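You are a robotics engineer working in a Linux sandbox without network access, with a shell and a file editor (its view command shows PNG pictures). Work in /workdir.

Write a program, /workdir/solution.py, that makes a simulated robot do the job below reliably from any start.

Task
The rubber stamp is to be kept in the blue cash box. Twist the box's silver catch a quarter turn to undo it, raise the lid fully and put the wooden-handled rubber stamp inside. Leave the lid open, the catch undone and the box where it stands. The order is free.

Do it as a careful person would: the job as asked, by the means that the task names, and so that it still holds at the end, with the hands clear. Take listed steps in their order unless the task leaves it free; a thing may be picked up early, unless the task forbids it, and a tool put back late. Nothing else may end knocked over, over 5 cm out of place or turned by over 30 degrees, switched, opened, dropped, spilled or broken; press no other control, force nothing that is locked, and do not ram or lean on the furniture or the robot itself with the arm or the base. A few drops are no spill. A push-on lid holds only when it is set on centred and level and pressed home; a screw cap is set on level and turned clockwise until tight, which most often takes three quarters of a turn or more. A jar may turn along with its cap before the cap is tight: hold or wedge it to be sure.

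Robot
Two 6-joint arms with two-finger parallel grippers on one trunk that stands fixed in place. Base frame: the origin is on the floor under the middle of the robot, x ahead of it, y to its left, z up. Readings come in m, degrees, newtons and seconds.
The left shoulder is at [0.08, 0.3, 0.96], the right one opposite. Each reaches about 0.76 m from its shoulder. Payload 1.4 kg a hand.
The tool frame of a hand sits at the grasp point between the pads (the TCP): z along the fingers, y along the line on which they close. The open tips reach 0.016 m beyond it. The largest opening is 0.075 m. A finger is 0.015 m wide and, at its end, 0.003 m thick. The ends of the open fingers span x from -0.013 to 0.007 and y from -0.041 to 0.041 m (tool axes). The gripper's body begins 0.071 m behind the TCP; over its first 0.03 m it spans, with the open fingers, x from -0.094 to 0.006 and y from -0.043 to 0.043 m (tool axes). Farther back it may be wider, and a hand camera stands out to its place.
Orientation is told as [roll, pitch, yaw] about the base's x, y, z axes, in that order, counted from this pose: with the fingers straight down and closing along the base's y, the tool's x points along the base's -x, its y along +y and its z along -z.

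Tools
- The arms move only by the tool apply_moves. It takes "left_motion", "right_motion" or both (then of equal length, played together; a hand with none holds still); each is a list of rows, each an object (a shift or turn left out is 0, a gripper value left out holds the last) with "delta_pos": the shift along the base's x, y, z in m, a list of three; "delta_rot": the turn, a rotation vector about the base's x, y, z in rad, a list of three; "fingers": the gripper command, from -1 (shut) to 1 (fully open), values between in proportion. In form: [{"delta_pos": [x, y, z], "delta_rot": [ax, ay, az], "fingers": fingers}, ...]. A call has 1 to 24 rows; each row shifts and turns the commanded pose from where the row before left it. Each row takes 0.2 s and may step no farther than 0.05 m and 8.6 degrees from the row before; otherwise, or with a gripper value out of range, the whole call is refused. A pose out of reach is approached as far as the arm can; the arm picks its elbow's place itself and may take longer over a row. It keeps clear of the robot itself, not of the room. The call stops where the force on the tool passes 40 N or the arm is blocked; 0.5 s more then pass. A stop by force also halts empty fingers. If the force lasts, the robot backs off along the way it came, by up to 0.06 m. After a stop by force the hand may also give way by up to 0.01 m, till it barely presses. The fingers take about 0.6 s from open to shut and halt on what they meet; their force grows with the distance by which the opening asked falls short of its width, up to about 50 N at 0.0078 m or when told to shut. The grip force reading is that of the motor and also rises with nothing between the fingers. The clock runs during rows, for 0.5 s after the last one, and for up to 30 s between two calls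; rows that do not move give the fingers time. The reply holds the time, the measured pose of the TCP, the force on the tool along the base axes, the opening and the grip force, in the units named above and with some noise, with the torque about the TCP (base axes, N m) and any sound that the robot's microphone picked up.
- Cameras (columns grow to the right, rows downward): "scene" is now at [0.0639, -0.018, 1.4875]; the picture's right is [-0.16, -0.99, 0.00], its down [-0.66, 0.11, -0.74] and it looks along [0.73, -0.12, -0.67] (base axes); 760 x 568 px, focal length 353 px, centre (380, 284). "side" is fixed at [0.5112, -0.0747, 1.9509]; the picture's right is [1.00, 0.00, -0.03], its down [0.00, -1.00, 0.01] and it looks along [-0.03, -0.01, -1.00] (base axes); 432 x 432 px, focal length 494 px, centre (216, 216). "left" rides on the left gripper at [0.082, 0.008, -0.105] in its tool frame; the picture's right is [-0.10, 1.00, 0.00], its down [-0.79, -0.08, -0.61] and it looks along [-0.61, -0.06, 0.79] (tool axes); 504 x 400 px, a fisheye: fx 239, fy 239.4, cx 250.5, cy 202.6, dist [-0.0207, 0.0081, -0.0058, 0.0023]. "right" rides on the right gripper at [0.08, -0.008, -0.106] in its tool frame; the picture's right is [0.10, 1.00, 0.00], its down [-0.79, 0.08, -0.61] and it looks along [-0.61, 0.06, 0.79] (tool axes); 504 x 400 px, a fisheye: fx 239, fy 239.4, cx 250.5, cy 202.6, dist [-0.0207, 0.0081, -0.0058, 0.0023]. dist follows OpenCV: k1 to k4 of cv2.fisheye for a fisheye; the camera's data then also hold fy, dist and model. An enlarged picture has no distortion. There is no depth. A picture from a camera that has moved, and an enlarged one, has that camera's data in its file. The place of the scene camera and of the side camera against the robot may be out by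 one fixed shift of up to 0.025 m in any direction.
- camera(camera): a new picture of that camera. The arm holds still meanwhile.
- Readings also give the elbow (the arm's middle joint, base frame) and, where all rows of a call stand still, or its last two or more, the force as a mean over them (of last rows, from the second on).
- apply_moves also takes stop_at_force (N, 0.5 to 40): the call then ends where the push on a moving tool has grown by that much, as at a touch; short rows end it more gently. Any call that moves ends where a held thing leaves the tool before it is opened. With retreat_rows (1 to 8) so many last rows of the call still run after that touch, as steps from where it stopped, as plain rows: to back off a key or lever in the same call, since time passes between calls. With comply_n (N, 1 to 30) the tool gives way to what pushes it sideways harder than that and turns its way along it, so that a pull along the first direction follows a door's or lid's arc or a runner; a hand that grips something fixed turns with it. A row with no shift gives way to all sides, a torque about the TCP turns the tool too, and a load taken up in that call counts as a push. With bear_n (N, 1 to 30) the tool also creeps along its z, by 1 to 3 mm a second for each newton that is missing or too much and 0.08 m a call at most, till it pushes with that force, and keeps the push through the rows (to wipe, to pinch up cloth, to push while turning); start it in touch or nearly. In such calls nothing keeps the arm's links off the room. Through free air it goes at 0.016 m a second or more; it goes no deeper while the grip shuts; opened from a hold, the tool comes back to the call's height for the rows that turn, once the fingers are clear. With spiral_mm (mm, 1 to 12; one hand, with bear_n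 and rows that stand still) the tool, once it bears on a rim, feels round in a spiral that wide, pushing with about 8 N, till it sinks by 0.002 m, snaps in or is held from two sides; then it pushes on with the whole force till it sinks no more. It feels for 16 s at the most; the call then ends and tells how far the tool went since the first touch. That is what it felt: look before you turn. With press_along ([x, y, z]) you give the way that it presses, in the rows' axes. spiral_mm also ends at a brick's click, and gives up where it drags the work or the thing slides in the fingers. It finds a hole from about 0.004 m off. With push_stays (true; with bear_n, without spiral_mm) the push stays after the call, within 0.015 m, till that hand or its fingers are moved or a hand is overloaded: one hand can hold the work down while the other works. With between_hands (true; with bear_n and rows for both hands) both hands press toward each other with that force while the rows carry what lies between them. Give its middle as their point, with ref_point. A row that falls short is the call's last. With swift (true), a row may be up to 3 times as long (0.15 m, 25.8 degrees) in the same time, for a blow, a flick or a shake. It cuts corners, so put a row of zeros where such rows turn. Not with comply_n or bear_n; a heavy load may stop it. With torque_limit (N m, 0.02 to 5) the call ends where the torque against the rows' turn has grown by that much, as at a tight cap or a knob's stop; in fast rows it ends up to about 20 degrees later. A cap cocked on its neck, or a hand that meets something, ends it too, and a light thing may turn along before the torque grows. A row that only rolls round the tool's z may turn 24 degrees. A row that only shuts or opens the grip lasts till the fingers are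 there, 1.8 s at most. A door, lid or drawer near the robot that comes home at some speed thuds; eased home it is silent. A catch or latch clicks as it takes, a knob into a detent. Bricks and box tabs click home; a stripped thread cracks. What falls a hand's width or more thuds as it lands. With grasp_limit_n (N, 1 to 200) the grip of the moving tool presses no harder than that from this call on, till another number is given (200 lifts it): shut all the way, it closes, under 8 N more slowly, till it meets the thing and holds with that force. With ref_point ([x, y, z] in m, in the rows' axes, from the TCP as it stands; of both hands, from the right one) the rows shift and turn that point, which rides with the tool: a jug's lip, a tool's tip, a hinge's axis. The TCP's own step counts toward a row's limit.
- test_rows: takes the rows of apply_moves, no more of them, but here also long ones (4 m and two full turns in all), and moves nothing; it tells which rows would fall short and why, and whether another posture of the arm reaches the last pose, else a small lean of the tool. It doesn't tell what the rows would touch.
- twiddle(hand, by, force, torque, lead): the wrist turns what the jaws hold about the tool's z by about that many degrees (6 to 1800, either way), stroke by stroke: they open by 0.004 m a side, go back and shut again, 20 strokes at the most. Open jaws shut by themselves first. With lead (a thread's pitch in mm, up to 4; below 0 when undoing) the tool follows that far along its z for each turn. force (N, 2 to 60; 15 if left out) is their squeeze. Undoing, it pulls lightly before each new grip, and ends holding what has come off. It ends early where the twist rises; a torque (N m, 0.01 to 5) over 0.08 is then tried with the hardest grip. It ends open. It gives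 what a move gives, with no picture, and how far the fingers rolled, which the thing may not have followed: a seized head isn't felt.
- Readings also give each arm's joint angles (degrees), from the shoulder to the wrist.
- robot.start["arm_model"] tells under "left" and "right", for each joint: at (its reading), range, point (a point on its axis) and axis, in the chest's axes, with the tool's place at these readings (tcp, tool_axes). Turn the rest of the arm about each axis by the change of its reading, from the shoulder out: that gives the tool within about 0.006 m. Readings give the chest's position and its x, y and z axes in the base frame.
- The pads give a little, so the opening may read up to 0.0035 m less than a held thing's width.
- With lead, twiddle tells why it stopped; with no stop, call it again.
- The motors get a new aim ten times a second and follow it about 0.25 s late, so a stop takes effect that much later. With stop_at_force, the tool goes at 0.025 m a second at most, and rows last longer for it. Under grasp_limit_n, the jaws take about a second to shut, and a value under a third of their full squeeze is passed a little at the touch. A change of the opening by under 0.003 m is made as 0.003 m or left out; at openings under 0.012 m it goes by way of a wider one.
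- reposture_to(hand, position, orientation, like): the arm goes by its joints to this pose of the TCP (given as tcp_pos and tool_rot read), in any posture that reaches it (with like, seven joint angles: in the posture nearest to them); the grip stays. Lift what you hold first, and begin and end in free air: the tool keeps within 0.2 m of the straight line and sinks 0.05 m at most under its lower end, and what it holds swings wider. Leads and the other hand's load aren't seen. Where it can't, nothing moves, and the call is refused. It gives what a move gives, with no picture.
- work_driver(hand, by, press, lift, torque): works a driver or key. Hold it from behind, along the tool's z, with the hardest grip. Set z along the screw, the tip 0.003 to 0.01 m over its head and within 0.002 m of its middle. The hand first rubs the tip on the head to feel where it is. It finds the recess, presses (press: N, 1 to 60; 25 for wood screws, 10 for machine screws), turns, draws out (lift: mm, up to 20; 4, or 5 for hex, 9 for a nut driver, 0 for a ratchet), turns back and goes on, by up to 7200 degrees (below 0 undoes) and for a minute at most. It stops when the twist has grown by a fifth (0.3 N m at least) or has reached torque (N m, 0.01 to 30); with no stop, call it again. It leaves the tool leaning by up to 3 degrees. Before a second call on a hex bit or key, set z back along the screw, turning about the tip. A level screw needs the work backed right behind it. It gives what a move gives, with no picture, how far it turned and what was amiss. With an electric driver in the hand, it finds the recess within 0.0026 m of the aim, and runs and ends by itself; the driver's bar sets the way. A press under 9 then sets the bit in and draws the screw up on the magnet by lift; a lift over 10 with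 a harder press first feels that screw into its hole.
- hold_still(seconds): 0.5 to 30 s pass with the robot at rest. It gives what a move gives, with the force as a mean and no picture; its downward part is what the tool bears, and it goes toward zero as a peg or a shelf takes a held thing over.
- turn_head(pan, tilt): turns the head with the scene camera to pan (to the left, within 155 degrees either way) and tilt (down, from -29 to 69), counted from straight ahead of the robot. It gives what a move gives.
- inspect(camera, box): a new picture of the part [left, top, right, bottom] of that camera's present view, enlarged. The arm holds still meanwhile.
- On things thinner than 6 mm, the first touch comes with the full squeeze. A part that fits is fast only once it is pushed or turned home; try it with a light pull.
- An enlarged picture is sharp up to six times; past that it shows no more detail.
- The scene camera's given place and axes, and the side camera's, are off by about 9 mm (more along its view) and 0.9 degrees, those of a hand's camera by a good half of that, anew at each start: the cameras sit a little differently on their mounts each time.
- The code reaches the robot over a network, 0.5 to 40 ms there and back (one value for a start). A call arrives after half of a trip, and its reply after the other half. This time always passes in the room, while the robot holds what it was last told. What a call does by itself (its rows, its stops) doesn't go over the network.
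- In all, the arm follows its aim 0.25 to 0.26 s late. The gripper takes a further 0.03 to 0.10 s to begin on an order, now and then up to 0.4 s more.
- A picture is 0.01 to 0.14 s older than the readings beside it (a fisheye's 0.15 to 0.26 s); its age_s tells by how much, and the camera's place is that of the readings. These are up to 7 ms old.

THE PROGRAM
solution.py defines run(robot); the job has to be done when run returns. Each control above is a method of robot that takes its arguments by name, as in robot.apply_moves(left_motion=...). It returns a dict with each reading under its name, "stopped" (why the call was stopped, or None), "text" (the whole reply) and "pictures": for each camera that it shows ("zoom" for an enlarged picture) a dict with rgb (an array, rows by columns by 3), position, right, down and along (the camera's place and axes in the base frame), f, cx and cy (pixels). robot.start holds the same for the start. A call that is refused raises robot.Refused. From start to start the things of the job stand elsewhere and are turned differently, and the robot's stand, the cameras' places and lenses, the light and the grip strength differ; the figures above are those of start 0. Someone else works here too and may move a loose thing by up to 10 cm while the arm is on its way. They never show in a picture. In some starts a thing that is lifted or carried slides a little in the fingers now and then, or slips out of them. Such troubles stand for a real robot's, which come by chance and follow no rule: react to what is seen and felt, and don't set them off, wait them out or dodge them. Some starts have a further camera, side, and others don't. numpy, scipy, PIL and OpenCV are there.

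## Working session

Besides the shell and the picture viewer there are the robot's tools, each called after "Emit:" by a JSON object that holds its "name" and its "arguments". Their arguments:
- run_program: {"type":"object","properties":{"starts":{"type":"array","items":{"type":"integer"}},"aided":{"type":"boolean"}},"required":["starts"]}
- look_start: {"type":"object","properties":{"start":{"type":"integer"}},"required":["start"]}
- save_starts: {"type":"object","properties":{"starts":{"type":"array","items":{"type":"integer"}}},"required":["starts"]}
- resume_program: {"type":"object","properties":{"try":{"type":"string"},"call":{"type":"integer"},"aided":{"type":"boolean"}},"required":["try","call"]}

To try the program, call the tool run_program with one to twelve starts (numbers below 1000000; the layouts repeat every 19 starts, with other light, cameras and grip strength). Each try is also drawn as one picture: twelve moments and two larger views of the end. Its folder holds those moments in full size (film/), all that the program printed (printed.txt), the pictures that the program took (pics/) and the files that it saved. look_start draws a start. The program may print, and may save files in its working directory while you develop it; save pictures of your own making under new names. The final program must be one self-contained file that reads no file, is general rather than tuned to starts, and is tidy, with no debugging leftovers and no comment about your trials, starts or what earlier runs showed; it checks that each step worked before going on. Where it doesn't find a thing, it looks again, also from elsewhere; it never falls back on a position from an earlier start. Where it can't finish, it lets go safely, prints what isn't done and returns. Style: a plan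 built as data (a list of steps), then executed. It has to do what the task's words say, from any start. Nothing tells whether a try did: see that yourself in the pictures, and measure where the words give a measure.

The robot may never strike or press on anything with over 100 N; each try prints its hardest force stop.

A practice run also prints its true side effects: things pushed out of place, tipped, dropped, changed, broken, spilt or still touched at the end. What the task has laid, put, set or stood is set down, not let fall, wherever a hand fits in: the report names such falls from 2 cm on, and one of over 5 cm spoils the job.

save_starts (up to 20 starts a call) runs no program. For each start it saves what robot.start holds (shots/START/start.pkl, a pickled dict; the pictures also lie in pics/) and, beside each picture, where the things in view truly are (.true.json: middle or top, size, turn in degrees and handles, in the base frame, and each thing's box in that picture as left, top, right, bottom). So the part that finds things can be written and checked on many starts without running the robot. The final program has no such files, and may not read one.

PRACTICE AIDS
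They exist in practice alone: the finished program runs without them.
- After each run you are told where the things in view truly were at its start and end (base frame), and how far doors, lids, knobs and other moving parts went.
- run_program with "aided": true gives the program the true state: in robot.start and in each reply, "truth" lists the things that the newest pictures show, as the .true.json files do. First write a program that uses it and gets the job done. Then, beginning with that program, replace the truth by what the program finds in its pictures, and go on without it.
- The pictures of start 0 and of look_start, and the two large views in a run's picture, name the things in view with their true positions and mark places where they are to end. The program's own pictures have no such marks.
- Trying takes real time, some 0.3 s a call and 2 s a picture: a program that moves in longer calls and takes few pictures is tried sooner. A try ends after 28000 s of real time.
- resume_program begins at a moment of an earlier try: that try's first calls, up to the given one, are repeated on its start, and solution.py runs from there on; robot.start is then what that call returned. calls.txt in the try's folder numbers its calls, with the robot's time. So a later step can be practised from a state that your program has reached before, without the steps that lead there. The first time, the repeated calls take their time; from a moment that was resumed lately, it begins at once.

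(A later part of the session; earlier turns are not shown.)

```bash
cd /workdir; cat src/a_kin.py src/b_shapes.py src/c_view.py
```

```text
import itertools
from collections import namedtuple

import cv2
import numpy as np
from scipy.ndimage import gaussian_filter1d, map_coordinates
from scipy.spatial.transform import Rotation

MM = 1e-3
X, Y, Z = np.eye(3)


class Trouble(Exception):
    """A step did not work out; the message says why."""


# ---------------------------------------------------------------- poses

def rot(axis, degrees):
    K, angle = np.cross(np.eye(3), axis), np.radians(degrees)[..., None, None]
    return np.eye(3) + np.sin(angle) * K + (1 - np.cos(angle)) * (K @ K)


def pose(R=np.eye(3), p=np.zeros(3)):
    p = np.asarray(p, float)
    T = np.zeros(np.broadcast_shapes(R.shape[:-2], p.shape[:-1]) + (4, 4))
    T[..., :3, :3], T[..., :3, 3], T[..., 3, 3] = R, p, 1
    return T


def inv(T):
    return np.linalg.inv(T)


def apply(T, points):
    """Points carried by one pose, or by each of a stack of poses."""
    points = np.asarray(points, float)
    moved = points @ np.swapaxes(T[..., :3, :3], -1, -2)
    return moved + (T[..., :3, 3] if points.ndim == 1 else T[..., None, :3, 3])


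def stand(x, y, yaw, z=0):
    return pose(rot(Z, yaw), np.stack(np.broadcast_arrays(x, y, z), -1))


def yaw_of(T):
    return np.degrees(np.arctan2(T[1, 0], T[0, 0]))


def turn_about(point, R):
    return pose(R, point - R @ point)


def twist(x, about):
    """The small motion x (shift, rotation vector) about a point."""
    return pose(p=x[:3]) @ turn_about(about, Rotation.from_rotvec(x[3:]).as_matrix())


def difference(A, B):
    """Shift and rotation vector that lead from pose B to pose A."""
    return np.r_[A[:3, 3] - B[:3, 3], Rotation.from_matrix(A[:3, :3] @ B[:3, :3].T).as_rotvec()]


def unit(v):
    return v / np.linalg.norm(v, axis=-1, keepdims=True)


def dot(a, b):
    return np.sum(a * b, -1)


def ramp(a, low, high):
    return np.clip((a - low) / (high - low), 0, 1)


def search(score, middle, span, first=400, size=60, rounds=7):
    """The best row of parameters within middle +- span and its score, by random trials that close in."""
    random, middle, span = np.random.default_rng(0), np.asarray(middle, float), np.asarray(span, float)
    trials = np.vstack([middle, middle + span * random.uniform(-1, 1, (first, len(span)))])
    for k in range(rounds):
        best = trials[np.argsort(-score(trials))[:size // 8]]
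        trials = np.resize(best, (size, len(span))) + random.normal(size=(size, len(span))) * span * 0.2 * 0.7 ** k
        trials = np.vstack([best, np.clip(trials, middle - span, middle + span)])
    scores = score(trials)
    return trials[np.argmax(scores)], scores.max()


# ---------------------------------------------------------------- the arms

SHOULDER = {'left': np.array([0.06, 0.3, 0.96]), 'right': np.array([0.06, -0.3, 0.96])}
UPPER_ARM, FOREARM, WRIST, PALM = 0.264, np.array([0.245, 0, 0.06]), 0.074, np.array([0.044, 0, 0.1663])
Q_LOW, Q_HIGH = np.array([-148, -88, 18, -88, -88, -118.]), np.array([148, 118, 175, 88, 88, 118.])
STRAIGHT_ELBOW, STEADY_ELBOW = np.degrees(np.arctan2(FOREARM[2], FOREARM[0])), 26

# Joint angles are readings. The functions here take anything for an arm that tells, as a Build does,
# where its shoulder lies and what has to be added to its readings.
Build = namedtuple('Build', 'shoulder error')


def chain(arm, q):
    """Tool pose, the joints' places and the wrist link's axes at joint angles q (degrees)."""
    q = q + arm.error
    R = rot(Z, q[..., 0])
    joints = [arm.shoulder + R @ (0.02 * X)]
    for angle, link in ((q[..., 1], UPPER_ARM * Z), (q[..., 2] - 90, FOREARM), (q[..., 3], WRIST * X)):
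        R = R @ rot(Y, angle)
        joints.append(joints[-1] + R @ link)
    tool = R @ rot(Z, q[..., 4]) @ rot(X, q[..., 5]) @ rot(Y, 90)
    return pose(tool, joints[-1] + tool @ PALM), joints, R


def fk(arm, q):
    return chain(arm, q)[0]


def ik(arm, T, least_elbow=Q_LOW[2]):
    """Joint angles for tool poses. Past the arm's reach the elbow angle falls below its least by a degree for each mm."""
    x, y, z = T[..., :3, 0], T[..., :3, 1], T[..., :3, 2]
    w = T[..., :3, 3] - T[..., :3, :3] @ PALM - arm.shoulder
    swing = np.arctan2(w[..., 1], w[..., 0])
    c, s = np.cos(swing), np.sin(swing)
    pitch = np.arctan2(-z[..., 2], c * z[..., 0] + s * z[..., 1])
    out = np.hypot(w[..., 0], w[..., 1]) - 0.02 - WRIST * np.cos(pitch)
    height = w[..., 2] + WRIST * np.sin(pitch)
    span, fore = np.hypot(out, height), np.linalg.norm(FOREARM)
    least_bend = np.radians(least_elbow + arm.error[2] - STRAIGHT_ELBOW)
    longest = np.sqrt(UPPER_ARM ** 2 + fore ** 2 + 2 * UPPER_ARM * fore * np.cos(least_bend))
    bend = np.arccos(np.clip((np.minimum(span, longest) ** 2 - UPPER_ARM ** 2 - fore ** 2) / (2 * UPPER_ARM * fore), -1, 1))
    lean = np.arctan2(out, height) - np.arctan2(fore * np.sin(bend), UPPER_ARM + fore * np.cos(bend))
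    elbow = bend + np.radians(STRAIGHT_ELBOW)
    up = np.stack([c * np.sin(pitch), s * np.sin(pitch), np.cos(pitch)], -1)
    q = np.degrees(np.stack([swing, lean, elbow, pitch - lean - elbow + np.pi / 2,
                             np.arcsin(np.clip(c * z[..., 1] - s * z[..., 0], -1, 1)),
                             np.arctan2(np.sum(y * up, -1), -np.sum(x * up, -1))], -1))
    q = (q - arm.error + 180) % 360 - 180
    q[..., 2] -= np.maximum(span - longest, 0) / MM
    return q


def nearest_angles(arm, T):
    """The joint angles within their limits that come closest to a tool pose, with the elbow bent enough to hold still."""
    q = np.clip(ik(arm, T, STEADY_ELBOW), Q_LOW, Q_HIGH)
    q[2] = max(q[2], STEADY_ELBOW)
    return q


def jacobian(arm, q):
    """The tool's shift and turn for each degree of each joint."""
    return np.stack([difference(moved, fk(arm, q)) / 0.01 for moved in fk(arm, q + 0.01 * np.eye(6))], 1)


def joint_room(q):
    """Degrees to the nearest joint limit."""
    return np.minimum(q - Q_LOW, Q_HIGH - q).min(-1)

# ---------------------------------------------------------------- shapes

def block(*bounds):
    """An upright cuboid as its low and high corner, from x, y and z bounds in mm."""
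    return np.reshape(bounds, (3, 2)).T * MM


def distance(points, cuboid):
    """Signed distance from points to a cuboid."""
    x, y, z = (np.abs(points[..., k] - middle) - half
               for k, (middle, half) in enumerate(zip(cuboid.mean(0), np.ptp(cuboid, axis=0) / 2)))
    outside = np.sqrt(np.maximum(x, 0) ** 2 + np.maximum(y, 0) ** 2 + np.maximum(z, 0) ** 2)
    return outside + np.minimum(np.maximum(np.maximum(x, y), z), 0)


def corners(cuboid):
    return np.array(list(itertools.product(*cuboid.T)))


def surface(cuboid, step):
    axes = [np.linspace(a, b, int((b - a) / step) + 2) for a, b in cuboid.T]
    grid = np.stack(np.meshgrid(*axes, indexing='ij'), -1).reshape(-1, 3)
    return grid[((grid == cuboid[0]) | (grid == cuboid[1])).any(1)]


# The box's frame lies under its middle; the catch is on its -x face and the hinge on its +x face.
TABLE_Z, FLOOR_OF_TRAY = 0.9, 0.003
SHUT_BOX, TRAY, LID = block(-85, 85, -125, 125, 0, 80), block(-85, 85, -125, 125, 0, 55), block(-85, 85, -125, 125, 55, 80)
TAB, PIN = block(-100, -85, -95, -41, 59, 65), block(-97, -85, -2.5, 2.5, 58, 63)
WING, WING_SWEEP = block(-112, -93, -2.5, 2.5, 16, 42), block(-112, -85, -13, 13, 16, 42)
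HOOK, HOOK_NOSE = block(-92.5, -89.5, 7, 13, 38, 70), block(-92.5, -89.5, -5, 13, 64.5, 70)
HOOK_SWEEP = block(-92.5, -85, -8, 43, 16, 72)
HINGE_BARS = [block(85, 90, -93, -50, 52, 58), block(85, 90, 50, 93, 52, 58)]
HINGE, CATCH_PIVOT = np.array([87, 0, 55]) * MM, np.array([-91, 0, 29]) * MM
LID_OPEN, CATCH_UNDONE = 105, 90


def lid_pose(angle):
    return turn_about(HINGE, rot(Y, angle))


def catch_pose(angle):
    return turn_about(CATCH_PIVOT, rot(-X, angle))


def box_parts(box, lid):
    return [(box, TRAY), (box, WING_SWEEP), (box @ lid_pose(lid), LID), (box @ lid_pose(lid), TAB)]


def hollow_box(box, lid=LID_OPEN):
    walls = [block(-85, -81, -125, 125, 0, 55), block(81, 85, -125, 125, 0, 55),
             block(-85, 85, -125, -121, 0, 55), block(-85, 85, 121, 125, 0, 55)]
    return [(box, wall) for wall in walls] + box_parts(box, lid)[1:]


# The stamp's frame lies under its block. It rests upright, on a long side or on an end.
STAMP_BLOCK, STAMP_NECK, STAMP_HANDLE = block(-31, 31, -16, 16, 0, 19), block(-6, 6, -6, 6, 19, 44), block(-15, 15, -15, 15, 19, 78)
KNOB, KNOB_RADIUS = 0.063 * Z, 0.015
STAMP_POINTS = np.vstack([surface(STAMP_BLOCK, 0.016), KNOB + KNOB_RADIUS * np.vstack([np.eye(3), -np.eye(3)])])
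RESTS = [pose(), pose(rot(X, 91), [0, 0.03, 0.016]), pose(rot(Y, 110), [-0.02, 0, 0.0355])]


def stamp_parts(stamp):
    """The stamp as an obstacle, with some room to spare: it tips easily."""
    return [(stamp, part + [[-0.01], [0.01]]) for part in (STAMP_BLOCK, STAMP_HANDLE)]


FULL_OPENING, TIP_Z = 0.075, 0.016


def finger_outline():
    """Points on the finger that lies on the +y side of the shut gripper, closer together towards its tip."""
    points = []
    for z in (16, 14, 12, 9, 6, 2, -3, -8, -14, -21, -28, -36, -45, -54, -64):
        back = np.interp(-z, [-16, 0, 14, 34, 46, 53], [-7, -20, -34, -55, -75, -97])
        front, thick = np.interp(-z, [-16, 64], [6, 8]), np.interp(-z, [-16, 0, 10, 52], [3, 5, 7.5, 22])
        points += itertools.product(np.linspace(back, front, 6 if z > -5 else 8), (0, thick), [z])
    return np.array(points) * MM


FINGER = finger_outline()
GRIPPER_BODY = surface(block(-100, 8, -43, 43, -90, -64), 0.018)
HAND_BALLS = np.array([(84, 0, -109, 24), (50, 0, -107, 11), (25, 0, -107, 11), (-85, 0, -98, 18),
                       (-44, 0, -105, 33), (-44, 0, -135, 33), (-44, 0, -166, 36)]) * MM


def finger_points(opening):
    one = FINGER + opening / 2 * Y
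    return np.vstack([one, one * [1, -1, 1]])


def arm_balls(arm, q, opening, stride=1):
    """Centres and radii of balls that fill the arm and the hand."""
    tool, (_, elbow, wrist, knuckle), axes = chain(arm, q)
    points = np.vstack([finger_points(opening), GRIPPER_BODY])[::stride]
    links = [elbow + t * (wrist - elbow) for t in np.linspace(0, 1, 7)]
    links += [(wrist + knuckle) / 2, knuckle + 0.03 * axes[..., 2], knuckle + 0.065 * axes[..., 2]]
    centres = np.concatenate([apply(tool, np.vstack([points, HAND_BALLS[:, :3]])), np.stack(links, -2)], -2)
    return centres, np.r_[np.zeros(len(points)), HAND_BALLS[:, 3], 0.06, 0.06, np.full(8, 0.042)]


def furniture(edge):
    """Bounds that enclose the robot's trunk and neck, the sideboard whose front edge is at this x, and the things along its back."""
    robot = [block(-300, 175, -410, 410, 0, 865), block(-100, 100, -80, 80, 0, 1600)]
    sideboard = [block(-60, 650, -1000, 1000, 0, 900), block(405, 650, -1000, 1000, 0, 1200)]
    return [(pose(), part) for part in robot] + [(pose(p=edge * X), part) for part in sideboard]


# Bounds that enclose the flat things on the sideboard's left half, and the side wall.
CLUTTER = [(pose(), block(640, 900, 70, 520, 0, 917)), (pose(), block(-500, 1100, -1000, -610, 0, 2000))]


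def arm_bounds(arm, q):
    """Cuboids that enclose an arm and its hand."""
    tool, joints, _ = chain(arm, q)
    plane = pose(rot(Z, q[0]), arm.shoulder)
    joints = apply(inv(plane), joints)
    return [(tool, block(-100, 110, -60, 60, -240, 16)), (plane, np.array([joints.min(0) - 0.06, joints.max(0) + 0.06]))]


def nearest(points, obstacles, radii=0):
    """The least distance (mm) from each set of points to the obstacles, each a pose and a cuboid."""
    points, least = points.astype(np.float32), np.inf
    for frame, cuboid in obstacles:
        local = apply(inv(frame).astype(np.float32), points)
        least = np.minimum(least, (distance(local, cuboid.astype(np.float32)) - np.float32(radii)).min(-1))
    return least / MM


def in_sight(eyes, points, obstacles):
    """For each eye and each point, whether the line between them misses the obstacles."""
    clear = np.ones((len(eyes), len(points)), bool)
    for frame, cuboid in obstacles:
        start, end = apply(inv(frame), eyes)[:, None], apply(inv(frame), points)
        crossings = (cuboid[:, None, None] - start) / (end - start + 1e-12)
        enter, leave = crossings.min(0).max(-1), crossings.max(0).min(-1)
        clear &= (enter > leave) | (enter > 0.995) | (leave < 0)
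    return clear


def clearance(arm, q, opening, obstacles, stride=1):
    centres, radii = arm_balls(arm, q, opening, stride)
    return nearest(centres, obstacles, radii)

# ---------------------------------------------------------------- pictures

def blur(image, pixels):
    return cv2.GaussianBlur(image, (0, 0), pixels)


class View:
    """A picture with its lens; pose is the camera's place in the base frame."""

    def __init__(self, picture):
        self.rgb = blur(picture['rgb'].astype(np.float32), 0.7)
        u, _, vt = np.linalg.svd(np.stack([picture['right'], picture['down'], picture['along']], 1))
        self.pose = pose(u @ vt, picture['position'])
        self.focal = np.array([picture['f'], picture.get('fy', picture['f'])])
        self.centre = np.array([picture['cx'], picture['cy']]) - 0.5
        self.fisheye = np.r_[picture['dist'][::-1], 1] if picture.get('model') == 'fisheye' else None
        self.blue = 2 * np.log((self.rgb[..., 2] + 6) / (self.rgb[..., 1] + 6))
        self.red = np.log((self.rgb[..., 0] + 4) / (self.rgb[..., 1] + 4))
        self.light = np.log(self.rgb.mean(2) + 8)
        self.hidden = np.zeros(self.light.shape, np.float32)

    def project(self, points):
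        """Pixels of points given in the camera's frame."""
        if self.fisheye is None:
            scale = 1 / np.maximum(points[..., 2], MM)
        else:
            r = np.hypot(points[..., 0], points[..., 1]) + 1e-9
            angle = np.arctan2(r, points[..., 2])
            scale = angle * np.polyval(self.fisheye, angle ** 2) / r
        return self.centre + self.focal * points[..., :2] * scale[..., None]

    def rays(self, pixels):
        """Unit rays in the camera's frame."""
        m = (np.asarray(pixels, float) - self.centre) / self.focal
        r = np.linalg.norm(m, axis=-1, keepdims=True) + 1e-9
        angle = np.arctan(r)
        for _ in range(0 if self.fisheye is None else 6):
            angle = r / np.polyval(self.fisheye, angle ** 2)
        return np.concatenate([m / r * np.sin(angle), np.cos(angle)], -1)

    @staticmethod
    def at(image, pixels):
        return map_coordinates(image, [pixels[..., 1], pixels[..., 0]], order=1, mode='nearest')

    def shows(self, pixels):
        size = np.array(self.light.shape[::-1])
        inside = np.all((pixels > 3) & (pixels < size - 4), -1) & (self.at(self.hidden, pixels) < 0.1)
        if self.fisheye is not None:
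            inside &= np.linalg.norm(pixels - self.centre, axis=-1) < size[0] / 2 - 5
        return inside

    def leeway(self):
        """A function that tells how many pixels points in the camera's frame lie inside the usable picture."""
        pad = 300
< truncated lines 354-404 >
...s[:, k] @ np.swapaxes(M[..., :3, :3], -1, -2) for k in (1, 2, 3))
    return points, tangent, np.stack([dot(first, unit(points)), dot(second, unit(points))]), first + second


def box_edges(M, lid):
    """The edges of the box, at pose M in the camera's frame, without those that overlap its other half in the picture."""
    if lid == 0:
        return cuboid_edges(SHUT_BOX)
    turn = lid_pose(lid)
    tray, top = cuboid_edges(TRAY), cuboid_edges(LID) @ turn[:3, :3].T
    top[:, 0] += turn[:3, 3]
    kept = []
    for edges, other in ((tray, (turn, LID)), (top, (pose(), TRAY))):
        eye, grown = inv(M)[:3, 3], (other[0], other[1] + [[-0.008], [0.008]])
        kept.append(edges[in_sight(eye[None], eye + 9 * (edges[:, 0] - eye), [grown])[0]])
    return np.vstack(kept)


def edge_candidates(view, M, edges, reach):
    """Looks across each visible model edge for the outline or a crease of a blue body.

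    Also tells how surely each should show as an outline: a face seen at a glancing angle mirrors the room.
    """
    points, tangent, facing, outward = placed_edges(M, edges)
    pixels = view.project(points)
    use = (facing.min(0) < 0) & view.shows(pixels) & (unit(points)[:, 2] > 0.3)
    points, pixels, outline = points[use], pixels[use], facing.max(0)[use] > -0.02
    along = unit(view.project(points + MM * tangent[use]) - pixels)
    normal = along[:, ::-1] * [1, -1]
    normal *= np.sign(dot(normal, view.project(points + MM * outward[use]) - pixels))[:, None]
    steps = np.arange(-reach - 4, reach + 4.1, 0.5)
    grid = pixels[:, None] + steps[:, None] * normal[:, None]
    blue, light = (np.mean([view.at(image, grid + k * along[:, None]) for k in (-1.5, 0, 1.5)], 0)
                   for image in (view.blue, view.light))
    slope = 6 * np.hypot(gaussian_filter1d(light, 1.2, order=1), 0.4 * gaussian_filter1d(blue, 1.2, order=1))
    before, after = np.roll(slope, 1, 1), np.roll(slope, -1, 1)
    inner, outer = (np.roll(gaussian_filter1d(blue, 2), k, 1) for k in (6, -6))
    as_outline = ramp(inner - outer, 0.15, 0.6) * ramp(inner, -0.9, -0.4) * ramp(-outer, -0.1, 0.35)
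    as_crease = 0.6 * ramp(np.minimum(inner, outer), -0.7, -0.3) * ramp(np.maximum(inner, outer), -0.1, 0.2)
    weight = ramp(slope, 0.06, 0.3) * np.where(outline[:, None], as_outline, as_crease)
    weight *= (slope >= np.maximum(before, after)) & view.shows(grid) & (np.abs(steps) <= reach)
    offset = steps + np.clip(0.25 * (before - after) / np.minimum(before - 2 * slope + after, -1e-6), -0.5, 0.5)
    best = np.argsort(-weight, axis=1)[:, :4]
    sure = outline * (0.1 + ramp(-facing.min(0)[use], 0.15, 0.5))
    return edges[use, 0], pixels, normal, np.take_along_axis(offset, best, 1), np.take_along_axis(weight, best, 1), sure


def fit_edges(view, place, spread, edges):
    """Fits x so that the edges, put into the camera's frame by place(x), lie on the picture's.

    spread is how far x may be from zero. Returns x, its covariance and the share of the outline that was found.
    """
    x, random = np.zeros(len(spread)), np.random.default_rng(0)
    for reach, widths, tries in ((50, (16, 11, 8, 5, 3), 40), (16, (6, 4, 3, 2, 1.5), 13),
                                 (5, (2, 1.2, 0.8), 1), (3, (0.8, 0.6, 0.6), 1)):
        points, pixels, normal, offset, weight, sure = edge_candidates(view, place(x), edges, reach)
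        if sure.sum() < 12:
            return x, np.diag(spread ** 2), 0
        J = np.stack([np.sum((view.project(apply(place(x + 1e-5 * e), points)) - pixels) * normal, 1) / 1e-5
                      for e in np.eye(len(x))], 1)
        moves = random.normal(size=(tries, len(x))) * spread * reach / 70
        moves[0] = 0
        for width in np.repeat(widths, 3):
            gap = offset - (moves @ J.T)[..., None]
            vote = weight * np.exp(-0.5 * (gap / width) ** 2)
            total = vote.sum(2)
            trust = total / (total + 0.1) / (3 * width) ** 2
            pull = trust * (vote * gap).sum(2) / (total + 1e-9)
            stiffness = (trust[:, None] * J.T) @ J + np.diag(spread ** -2)
            moves += np.linalg.solve(stiffness, (pull @ J - (x + moves) / spread ** 2)[..., None])[..., 0]
        best = np.argmax(vote.max(2).sum(1) - np.sum(((x + moves) / spread) ** 2, 1))
        x = x + moves[best]
    return x, np.linalg.inv(stiffness[best]), np.average(total[best] > 0.1, weights=sure)


def blue_cover(view):
    """A score for how well a box, at a pose in the camera's frame and with its lid at an angle, covers the picture's blue."""
    votes = cv2.resize((ramp(view.blue, -0.25, 0.15) - 0.5) * (1 - view.hidden), None, None, 1 / 3, 1 / 3, cv2.INTER_AREA)

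    def score(M, lid):
        mask = np.zeros(votes.shape, np.uint8)
        for frame, cuboid in ((M, TRAY), (M @ lid_pose(lid), LID)):
            cv2.fillConvexPoly(mask, view.hull(apply(frame, corners(cuboid)), 1 / 3), 1)
        return votes[mask > 0].sum()

    return score


def spine(part):
    """Points along the middle of a long cuboid."""
    size = np.ptp(part, axis=0)
    return part.mean(0) + np.linspace(-0.4, 0.4, 9)[:, None] * size * (size == size.max())


def silver_votes(view, M):
    """How well the silver parts of the shut box, at pose M in the camera's frame, show where they should."""
    points = np.array([[spine(part) + shift for shift in 2 * MM * np.array([0 * Z, Z, -Z, Y, -Y])]
                       for part in (TAB, WING, HOOK, *HINGE_BARS)])
    flat, eye = points.reshape(-1, 3), inv(M)[None, :3, 3]
    pixels = view.project(apply(M, flat))
    seen = in_sight(eye, flat, [(pose(), SHUT_BOX + [[-1.5 * MM], [1.5 * MM]])])[0] & view.shows(pixels)
    on_box = ~in_sight(eye, 2 * flat - eye, [(pose(), SHUT_BOX + [[3 * MM], [-3 * MM]])])[0]
    blue = view.at(view.blue, pixels)
    votes = seen * (ramp(-blue, -0.25, 0) * np.maximum(ramp(blue, -0.95, -0.7), on_box) - 0.45)
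    return votes.reshape(points.shape[:3]).sum(2).max(1).sum()


def edge_map(width, *images):
    """The edges of blurred images, each as a vector at twice the angle of its slope, so that their sign plays no part."""
    slopes = sum(np.square(cv2.Sobel(image, -1, 1, 0) + 1j * cv2.Sobel(image, -1, 0, 1)) * (width / 8) ** 2 for image in images)
    strongest = cv2.dilate(np.abs(slopes), np.ones((2 * int(2 * width) + 1,) * 2))
    edges = slopes / (0.018 ** 2 + 0.5 * np.abs(slopes) + 0.5 * strongest)
    return np.dstack([edges.real, edges.imag]).astype(np.float32)


def catch_angle(view, M):
    """How far the catch of the box at pose M in the camera's frame is turned, by its edges; None if they are not there."""
    mm = view.focal[0] * MM / np.linalg.norm(apply(M, CATCH_PIVOT))
    width, angles = max(0.45 * mm, 0.8), np.arange(-10, 101, 2.5)
    edges = blur(edge_map(width, blur(view.light, width), 0.5 * blur(view.blue, 1.3 * width)), 0.4 * mm)
    poses, shifts = M @ catch_pose(angles), np.array(list(itertools.product(np.linspace(-3, 3, 9), repeat=2)))
    scores = -0.005 * dot(shifts, shifts)[:, None]
    for part in (WING, HOOK, HOOK_NOSE):
        points, tangent, facing, _ = placed_edges(poses, cuboid_edges(part, 0.002, 0.002))
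        pixels = view.project(points)
        u, v = np.moveaxis(unit(view.project(points + MM * tangent) - pixels), -1, 0)
        pixels = pixels + mm * shifts[:, None, None]
        match = view.at(edges[..., 0], pixels) * (v * v - u * u) - view.at(edges[..., 1], pixels) * 2 * u * v
        weight = (facing.min(0) < 0) * np.where(facing.max(0) > 0, 1, 0.5)
        scores = scores + np.sum(match * weight * view.shows(pixels), 2) / weight.sum(1) / 3
    return angles[np.argmax(scores.max(0))] if scores.max() > 0.2 else None


def front_edge(view, camera):
    """The x of the sideboard's front edge: there the colour changes all along a line."""
    x, y = np.meshgrid(np.arange(0.34, 0.62, 0.002), np.arange(-0.45, 0.3, 0.004), indexing='ij')
    pixels = view.project(apply(inv(camera), np.stack([x, y, 0 * x + TABLE_Z], -1)))
    colours = np.ma.masked_array([view.at(image, pixels) for image in (view.light, view.red, view.blue / 2)], [~view.shows(pixels)] * 3)
    steps = np.ma.median(colours[:, 6:] - colours[:, :-6], 2).filled(0)
    return x[3 + np.argmax(np.linalg.norm(steps, axis=0)), 0]


def bare_table(view, camera):
    """Points of the table top, 1 cm apart, and for each its distance from anything that is not plain bare wood."""
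    x, y = np.meshgrid(np.arange(0.36, 0.9, 0.002), np.arange(-0.55, 0.5, 0.002), indexing='ij')
    points = np.stack([x, y, 0 * x + TABLE_Z], -1)
    pixels = view.project(apply(inv(camera), points))
    red, blue, light = (blur(view.at(image, pixels), 1) for image in (view.red, view.blue, view.light))
    wood = view.shows(pixels) & (red > 0.15) & (blue < -0.8) & (x > front_edge(view, camera) + 0.02)
    bare = wood & (np.abs(red - np.median(red[wood])) < 0.12) & (np.abs(blue - np.median(blue[wood])) < 0.45)
    _, labels, stats, _ = cv2.connectedComponentsWithStats((bare & (light - blur(light, 6) > -0.06)).astype(np.uint8), None, None, None, 4)
    top = np.isin(labels, [k for k in range(1, len(stats)) if stats[k, cv2.CC_STAT_HEIGHT] > 70])
    free = 0.002 * cv2.distanceTransform(np.pad(top, 1).astype(np.uint8), cv2.DIST_L2, 3)[1:-1, 1:-1]
    return points[::5, ::5].reshape(-1, 3), free[::5, ::5].ravel()


def find_fingertips(view):
    """The pixels of the two open fingertips, which stand dark against the room; None if unclear."""
    grey = view.rgb.mean(2)
    rows, columns = grey.shape
    room = np.median(grey[rows // 4:rows // 2, columns // 3:2 * columns // 3])
    tips = []
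    for half in (slice(0, columns // 2), slice(columns // 2, columns)):
        part = grey[:, half]
        finger = np.percentile(part[rows // 2:3 * rows // 4], 8)
        _, labels, stats, _ = cv2.connectedComponentsWithStats((part < (room + finger) / 2).astype(np.uint8))
        if finger > 0.7 * room or len(stats) < 2:
            return None
        v, u = np.nonzero(labels == 1 + np.argmax(stats[1:, cv2.CC_STAT_AREA]))
        if v.min() < rows // 6 or np.sum(v < v.min() + 20) > 550:
            return None
        tips.append([half.start + u[v < v.min() + 3].mean(), v.min()])
    return np.array(tips)



def stamp_wood(view, mm):
    """2 where the picture shows the stamp's wood, 1 for the paler wood of the table, 0 elsewhere; mm is in pixels."""
    red = blur(view.red, max(0.7 * mm, 0.7))
    wood = ramp(red, 0.12, 0.2) * ramp(-red, -0.68, -0.58) * ramp(-view.blue, 0.6, 0.9) * (1 - view.hidden)
    usual = np.median(red[wood > 0.9]) if np.any(wood > 0.9) else 0
    table = (wood * (np.abs(red - usual) < 0.07)).astype(np.float32) + 1e-4
    width = 2 * int(40 * mm) + 1
    usual = cv2.blur(table * np.clip(red, usual - 0.07, usual + 0.07), (width, width)) / cv2.blur(table, (width, width))
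    before_blue = cv2.morphologyEx(np.uint8(view.blue > 0.3), cv2.MORPH_CLOSE, np.ones((2 * int(25 * mm) + 1,) * 2))
    return wood * (1 + np.maximum(ramp(red - usual, 0.01, 0.055), before_blue))


BLOCK_EDGES = cuboid_edges(block(-30.5, 30.5, -15.5, 15.5, 3, 18.5), 0.0075)
# Balls that trace the handle: height, radius, and how fast the radius grows with the height.
HANDLE = np.array([(23, 7.7, -0.06), (28, 7.4, -0.06), (33, 7.1, -0.06), (45, 8.9, 0.39), (50, 10.8, 0.39), (55, 12.8, 0.39)])
CROWN = np.radians([-15, 5, 25, 45, 65, 82])
STAMP_PARTS = np.s_[:12], np.s_[12:24], np.s_[24:]


def stamp_outline(M):
    """For stamps at poses M in a camera's frame: points on their edges, outward normals, which are seen, which are outline."""
    axis, knob = M[:, None, :3, 2], apply(M, KNOB)[:, None]
    sight = unit(knob)
    side = np.cross(axis, sight)
    length = np.linalg.norm(side, axis=-1) + 1e-6
    side, up = side / length[..., None], np.cross(sight, side) / length[..., None]
    lean = np.concatenate([-np.arcsin(np.clip(HANDLE[:, 2] / length, -1, 1)), CROWN + 0 * length], 1)[..., None]
    heights, radii = np.r_[HANDLE[:, 0] * MM, KNOB[2] + 0 * CROWN], np.r_[HANDLE[:, 1] * MM, KNOB_RADIUS + 0 * CROWN]
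    centres = apply(M, heights[:, None] * Z)
    normals = [np.sin(lean) * up + sign * np.cos(lean) * side for sign in (-1, 1)]
    handle = np.concatenate([centres + radii[:, None] * normal for normal in normals], 1)
    rims, tangent, facing, outward = placed_edges(M, BLOCK_EDGES)
    across = unit(np.cross(tangent, rims))
    points = np.concatenate([handle, rims], 1)
    normals = np.concatenate(normals + [across * np.sign(dot(across, outward))[..., None]], 1)
    every = np.ones(handle.shape[:2], bool)
    seen, rays = np.c_[every, facing.min(0) < 0], unit(points)
    for k in (1, 4, 6):
        seen &= dot(centres[:, k], centres[:, k])[:, None] - dot(rays, centres[:, k, None]) ** 2 > (0.9 * radii[k]) ** 2
    return points, normals, seen, np.c_[every, facing.max(0) > 0]


class StampFinder:
    """Scores stamp poses in one picture by the edges and by the hue of the wood."""

    def __init__(self, view, reach):
        self.view, self.mm = view, view.focal[0] * MM / reach
        self.wood = stamp_wood(view, self.mm)
        width = max(0.7 * self.mm, 0.8)
        edges = edge_map(width, blur(view.light, width), 2 * blur(view.red, 1.3 * width))
        self.sharp = np.dstack([edges, self.wood]).astype(np.float32)
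        self.soft = blur(self.sharp, 2.5 * self.mm) * np.float32([2, 2, 1])

    def score(self, M, maps):
        points, normals, seen, outline = stamp_outline(M)
        pixels = self.view.project(points)
        step = self.view.project(points + 3 * MM * normals) - pixels
        on, inner, outer, hidden = (cv2.remap(image, (pixels + k * step).astype(np.float32), None, cv2.INTER_LINEAR)
                                    for image, k in ((maps, 0), (maps, -1), (maps, 1), (self.view.hidden, 0)))
        u, v = np.moveaxis(unit(step + 1e-9), -1, 0)
        edge = on[..., 0] * (u * u - v * v) + on[..., 1] * 2 * u * v
        hue = np.clip(inner[..., 2] - np.maximum(outer[..., 2], 0.8), -1, 1)
        weight = seen * (1 - hidden) * np.where(outline, 1, 0.3)
        agreement = weight * (edge * np.minimum(inner[..., 2] + 0.2, 1) + 0.5 * outline * hue)
        parts = np.stack([agreement[:, part].sum(1) / (weight[:, part].sum(1) + 1.5) for part in STAMP_PARTS])
        return 0.7 * parts.mean(0) + 0.3 * parts.min(0)

    def fit(self, place, span, first=1200):
        """The best parameters for place, which gives poses in the camera's frame, and their score."""
        rough, _ = search(lambda P: self.score(place(P), self.soft), 0 * span, span, first, rounds=5)
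        return search(lambda P: self.score(place(P), self.sharp), rough, 0.25 * span, size=80, rounds=8)

    def hints(self):
        """Pixels of the patches whose hue is most like the stamp's, best first."""
        patches = blur(self.wood, 8 * self.mm)
        v, u = np.nonzero((patches == cv2.dilate(patches, np.ones((int(50 * self.mm),) * 2))) & (patches > 0.4))
        return np.c_[u, v][np.argsort(-patches[v, u])]
```

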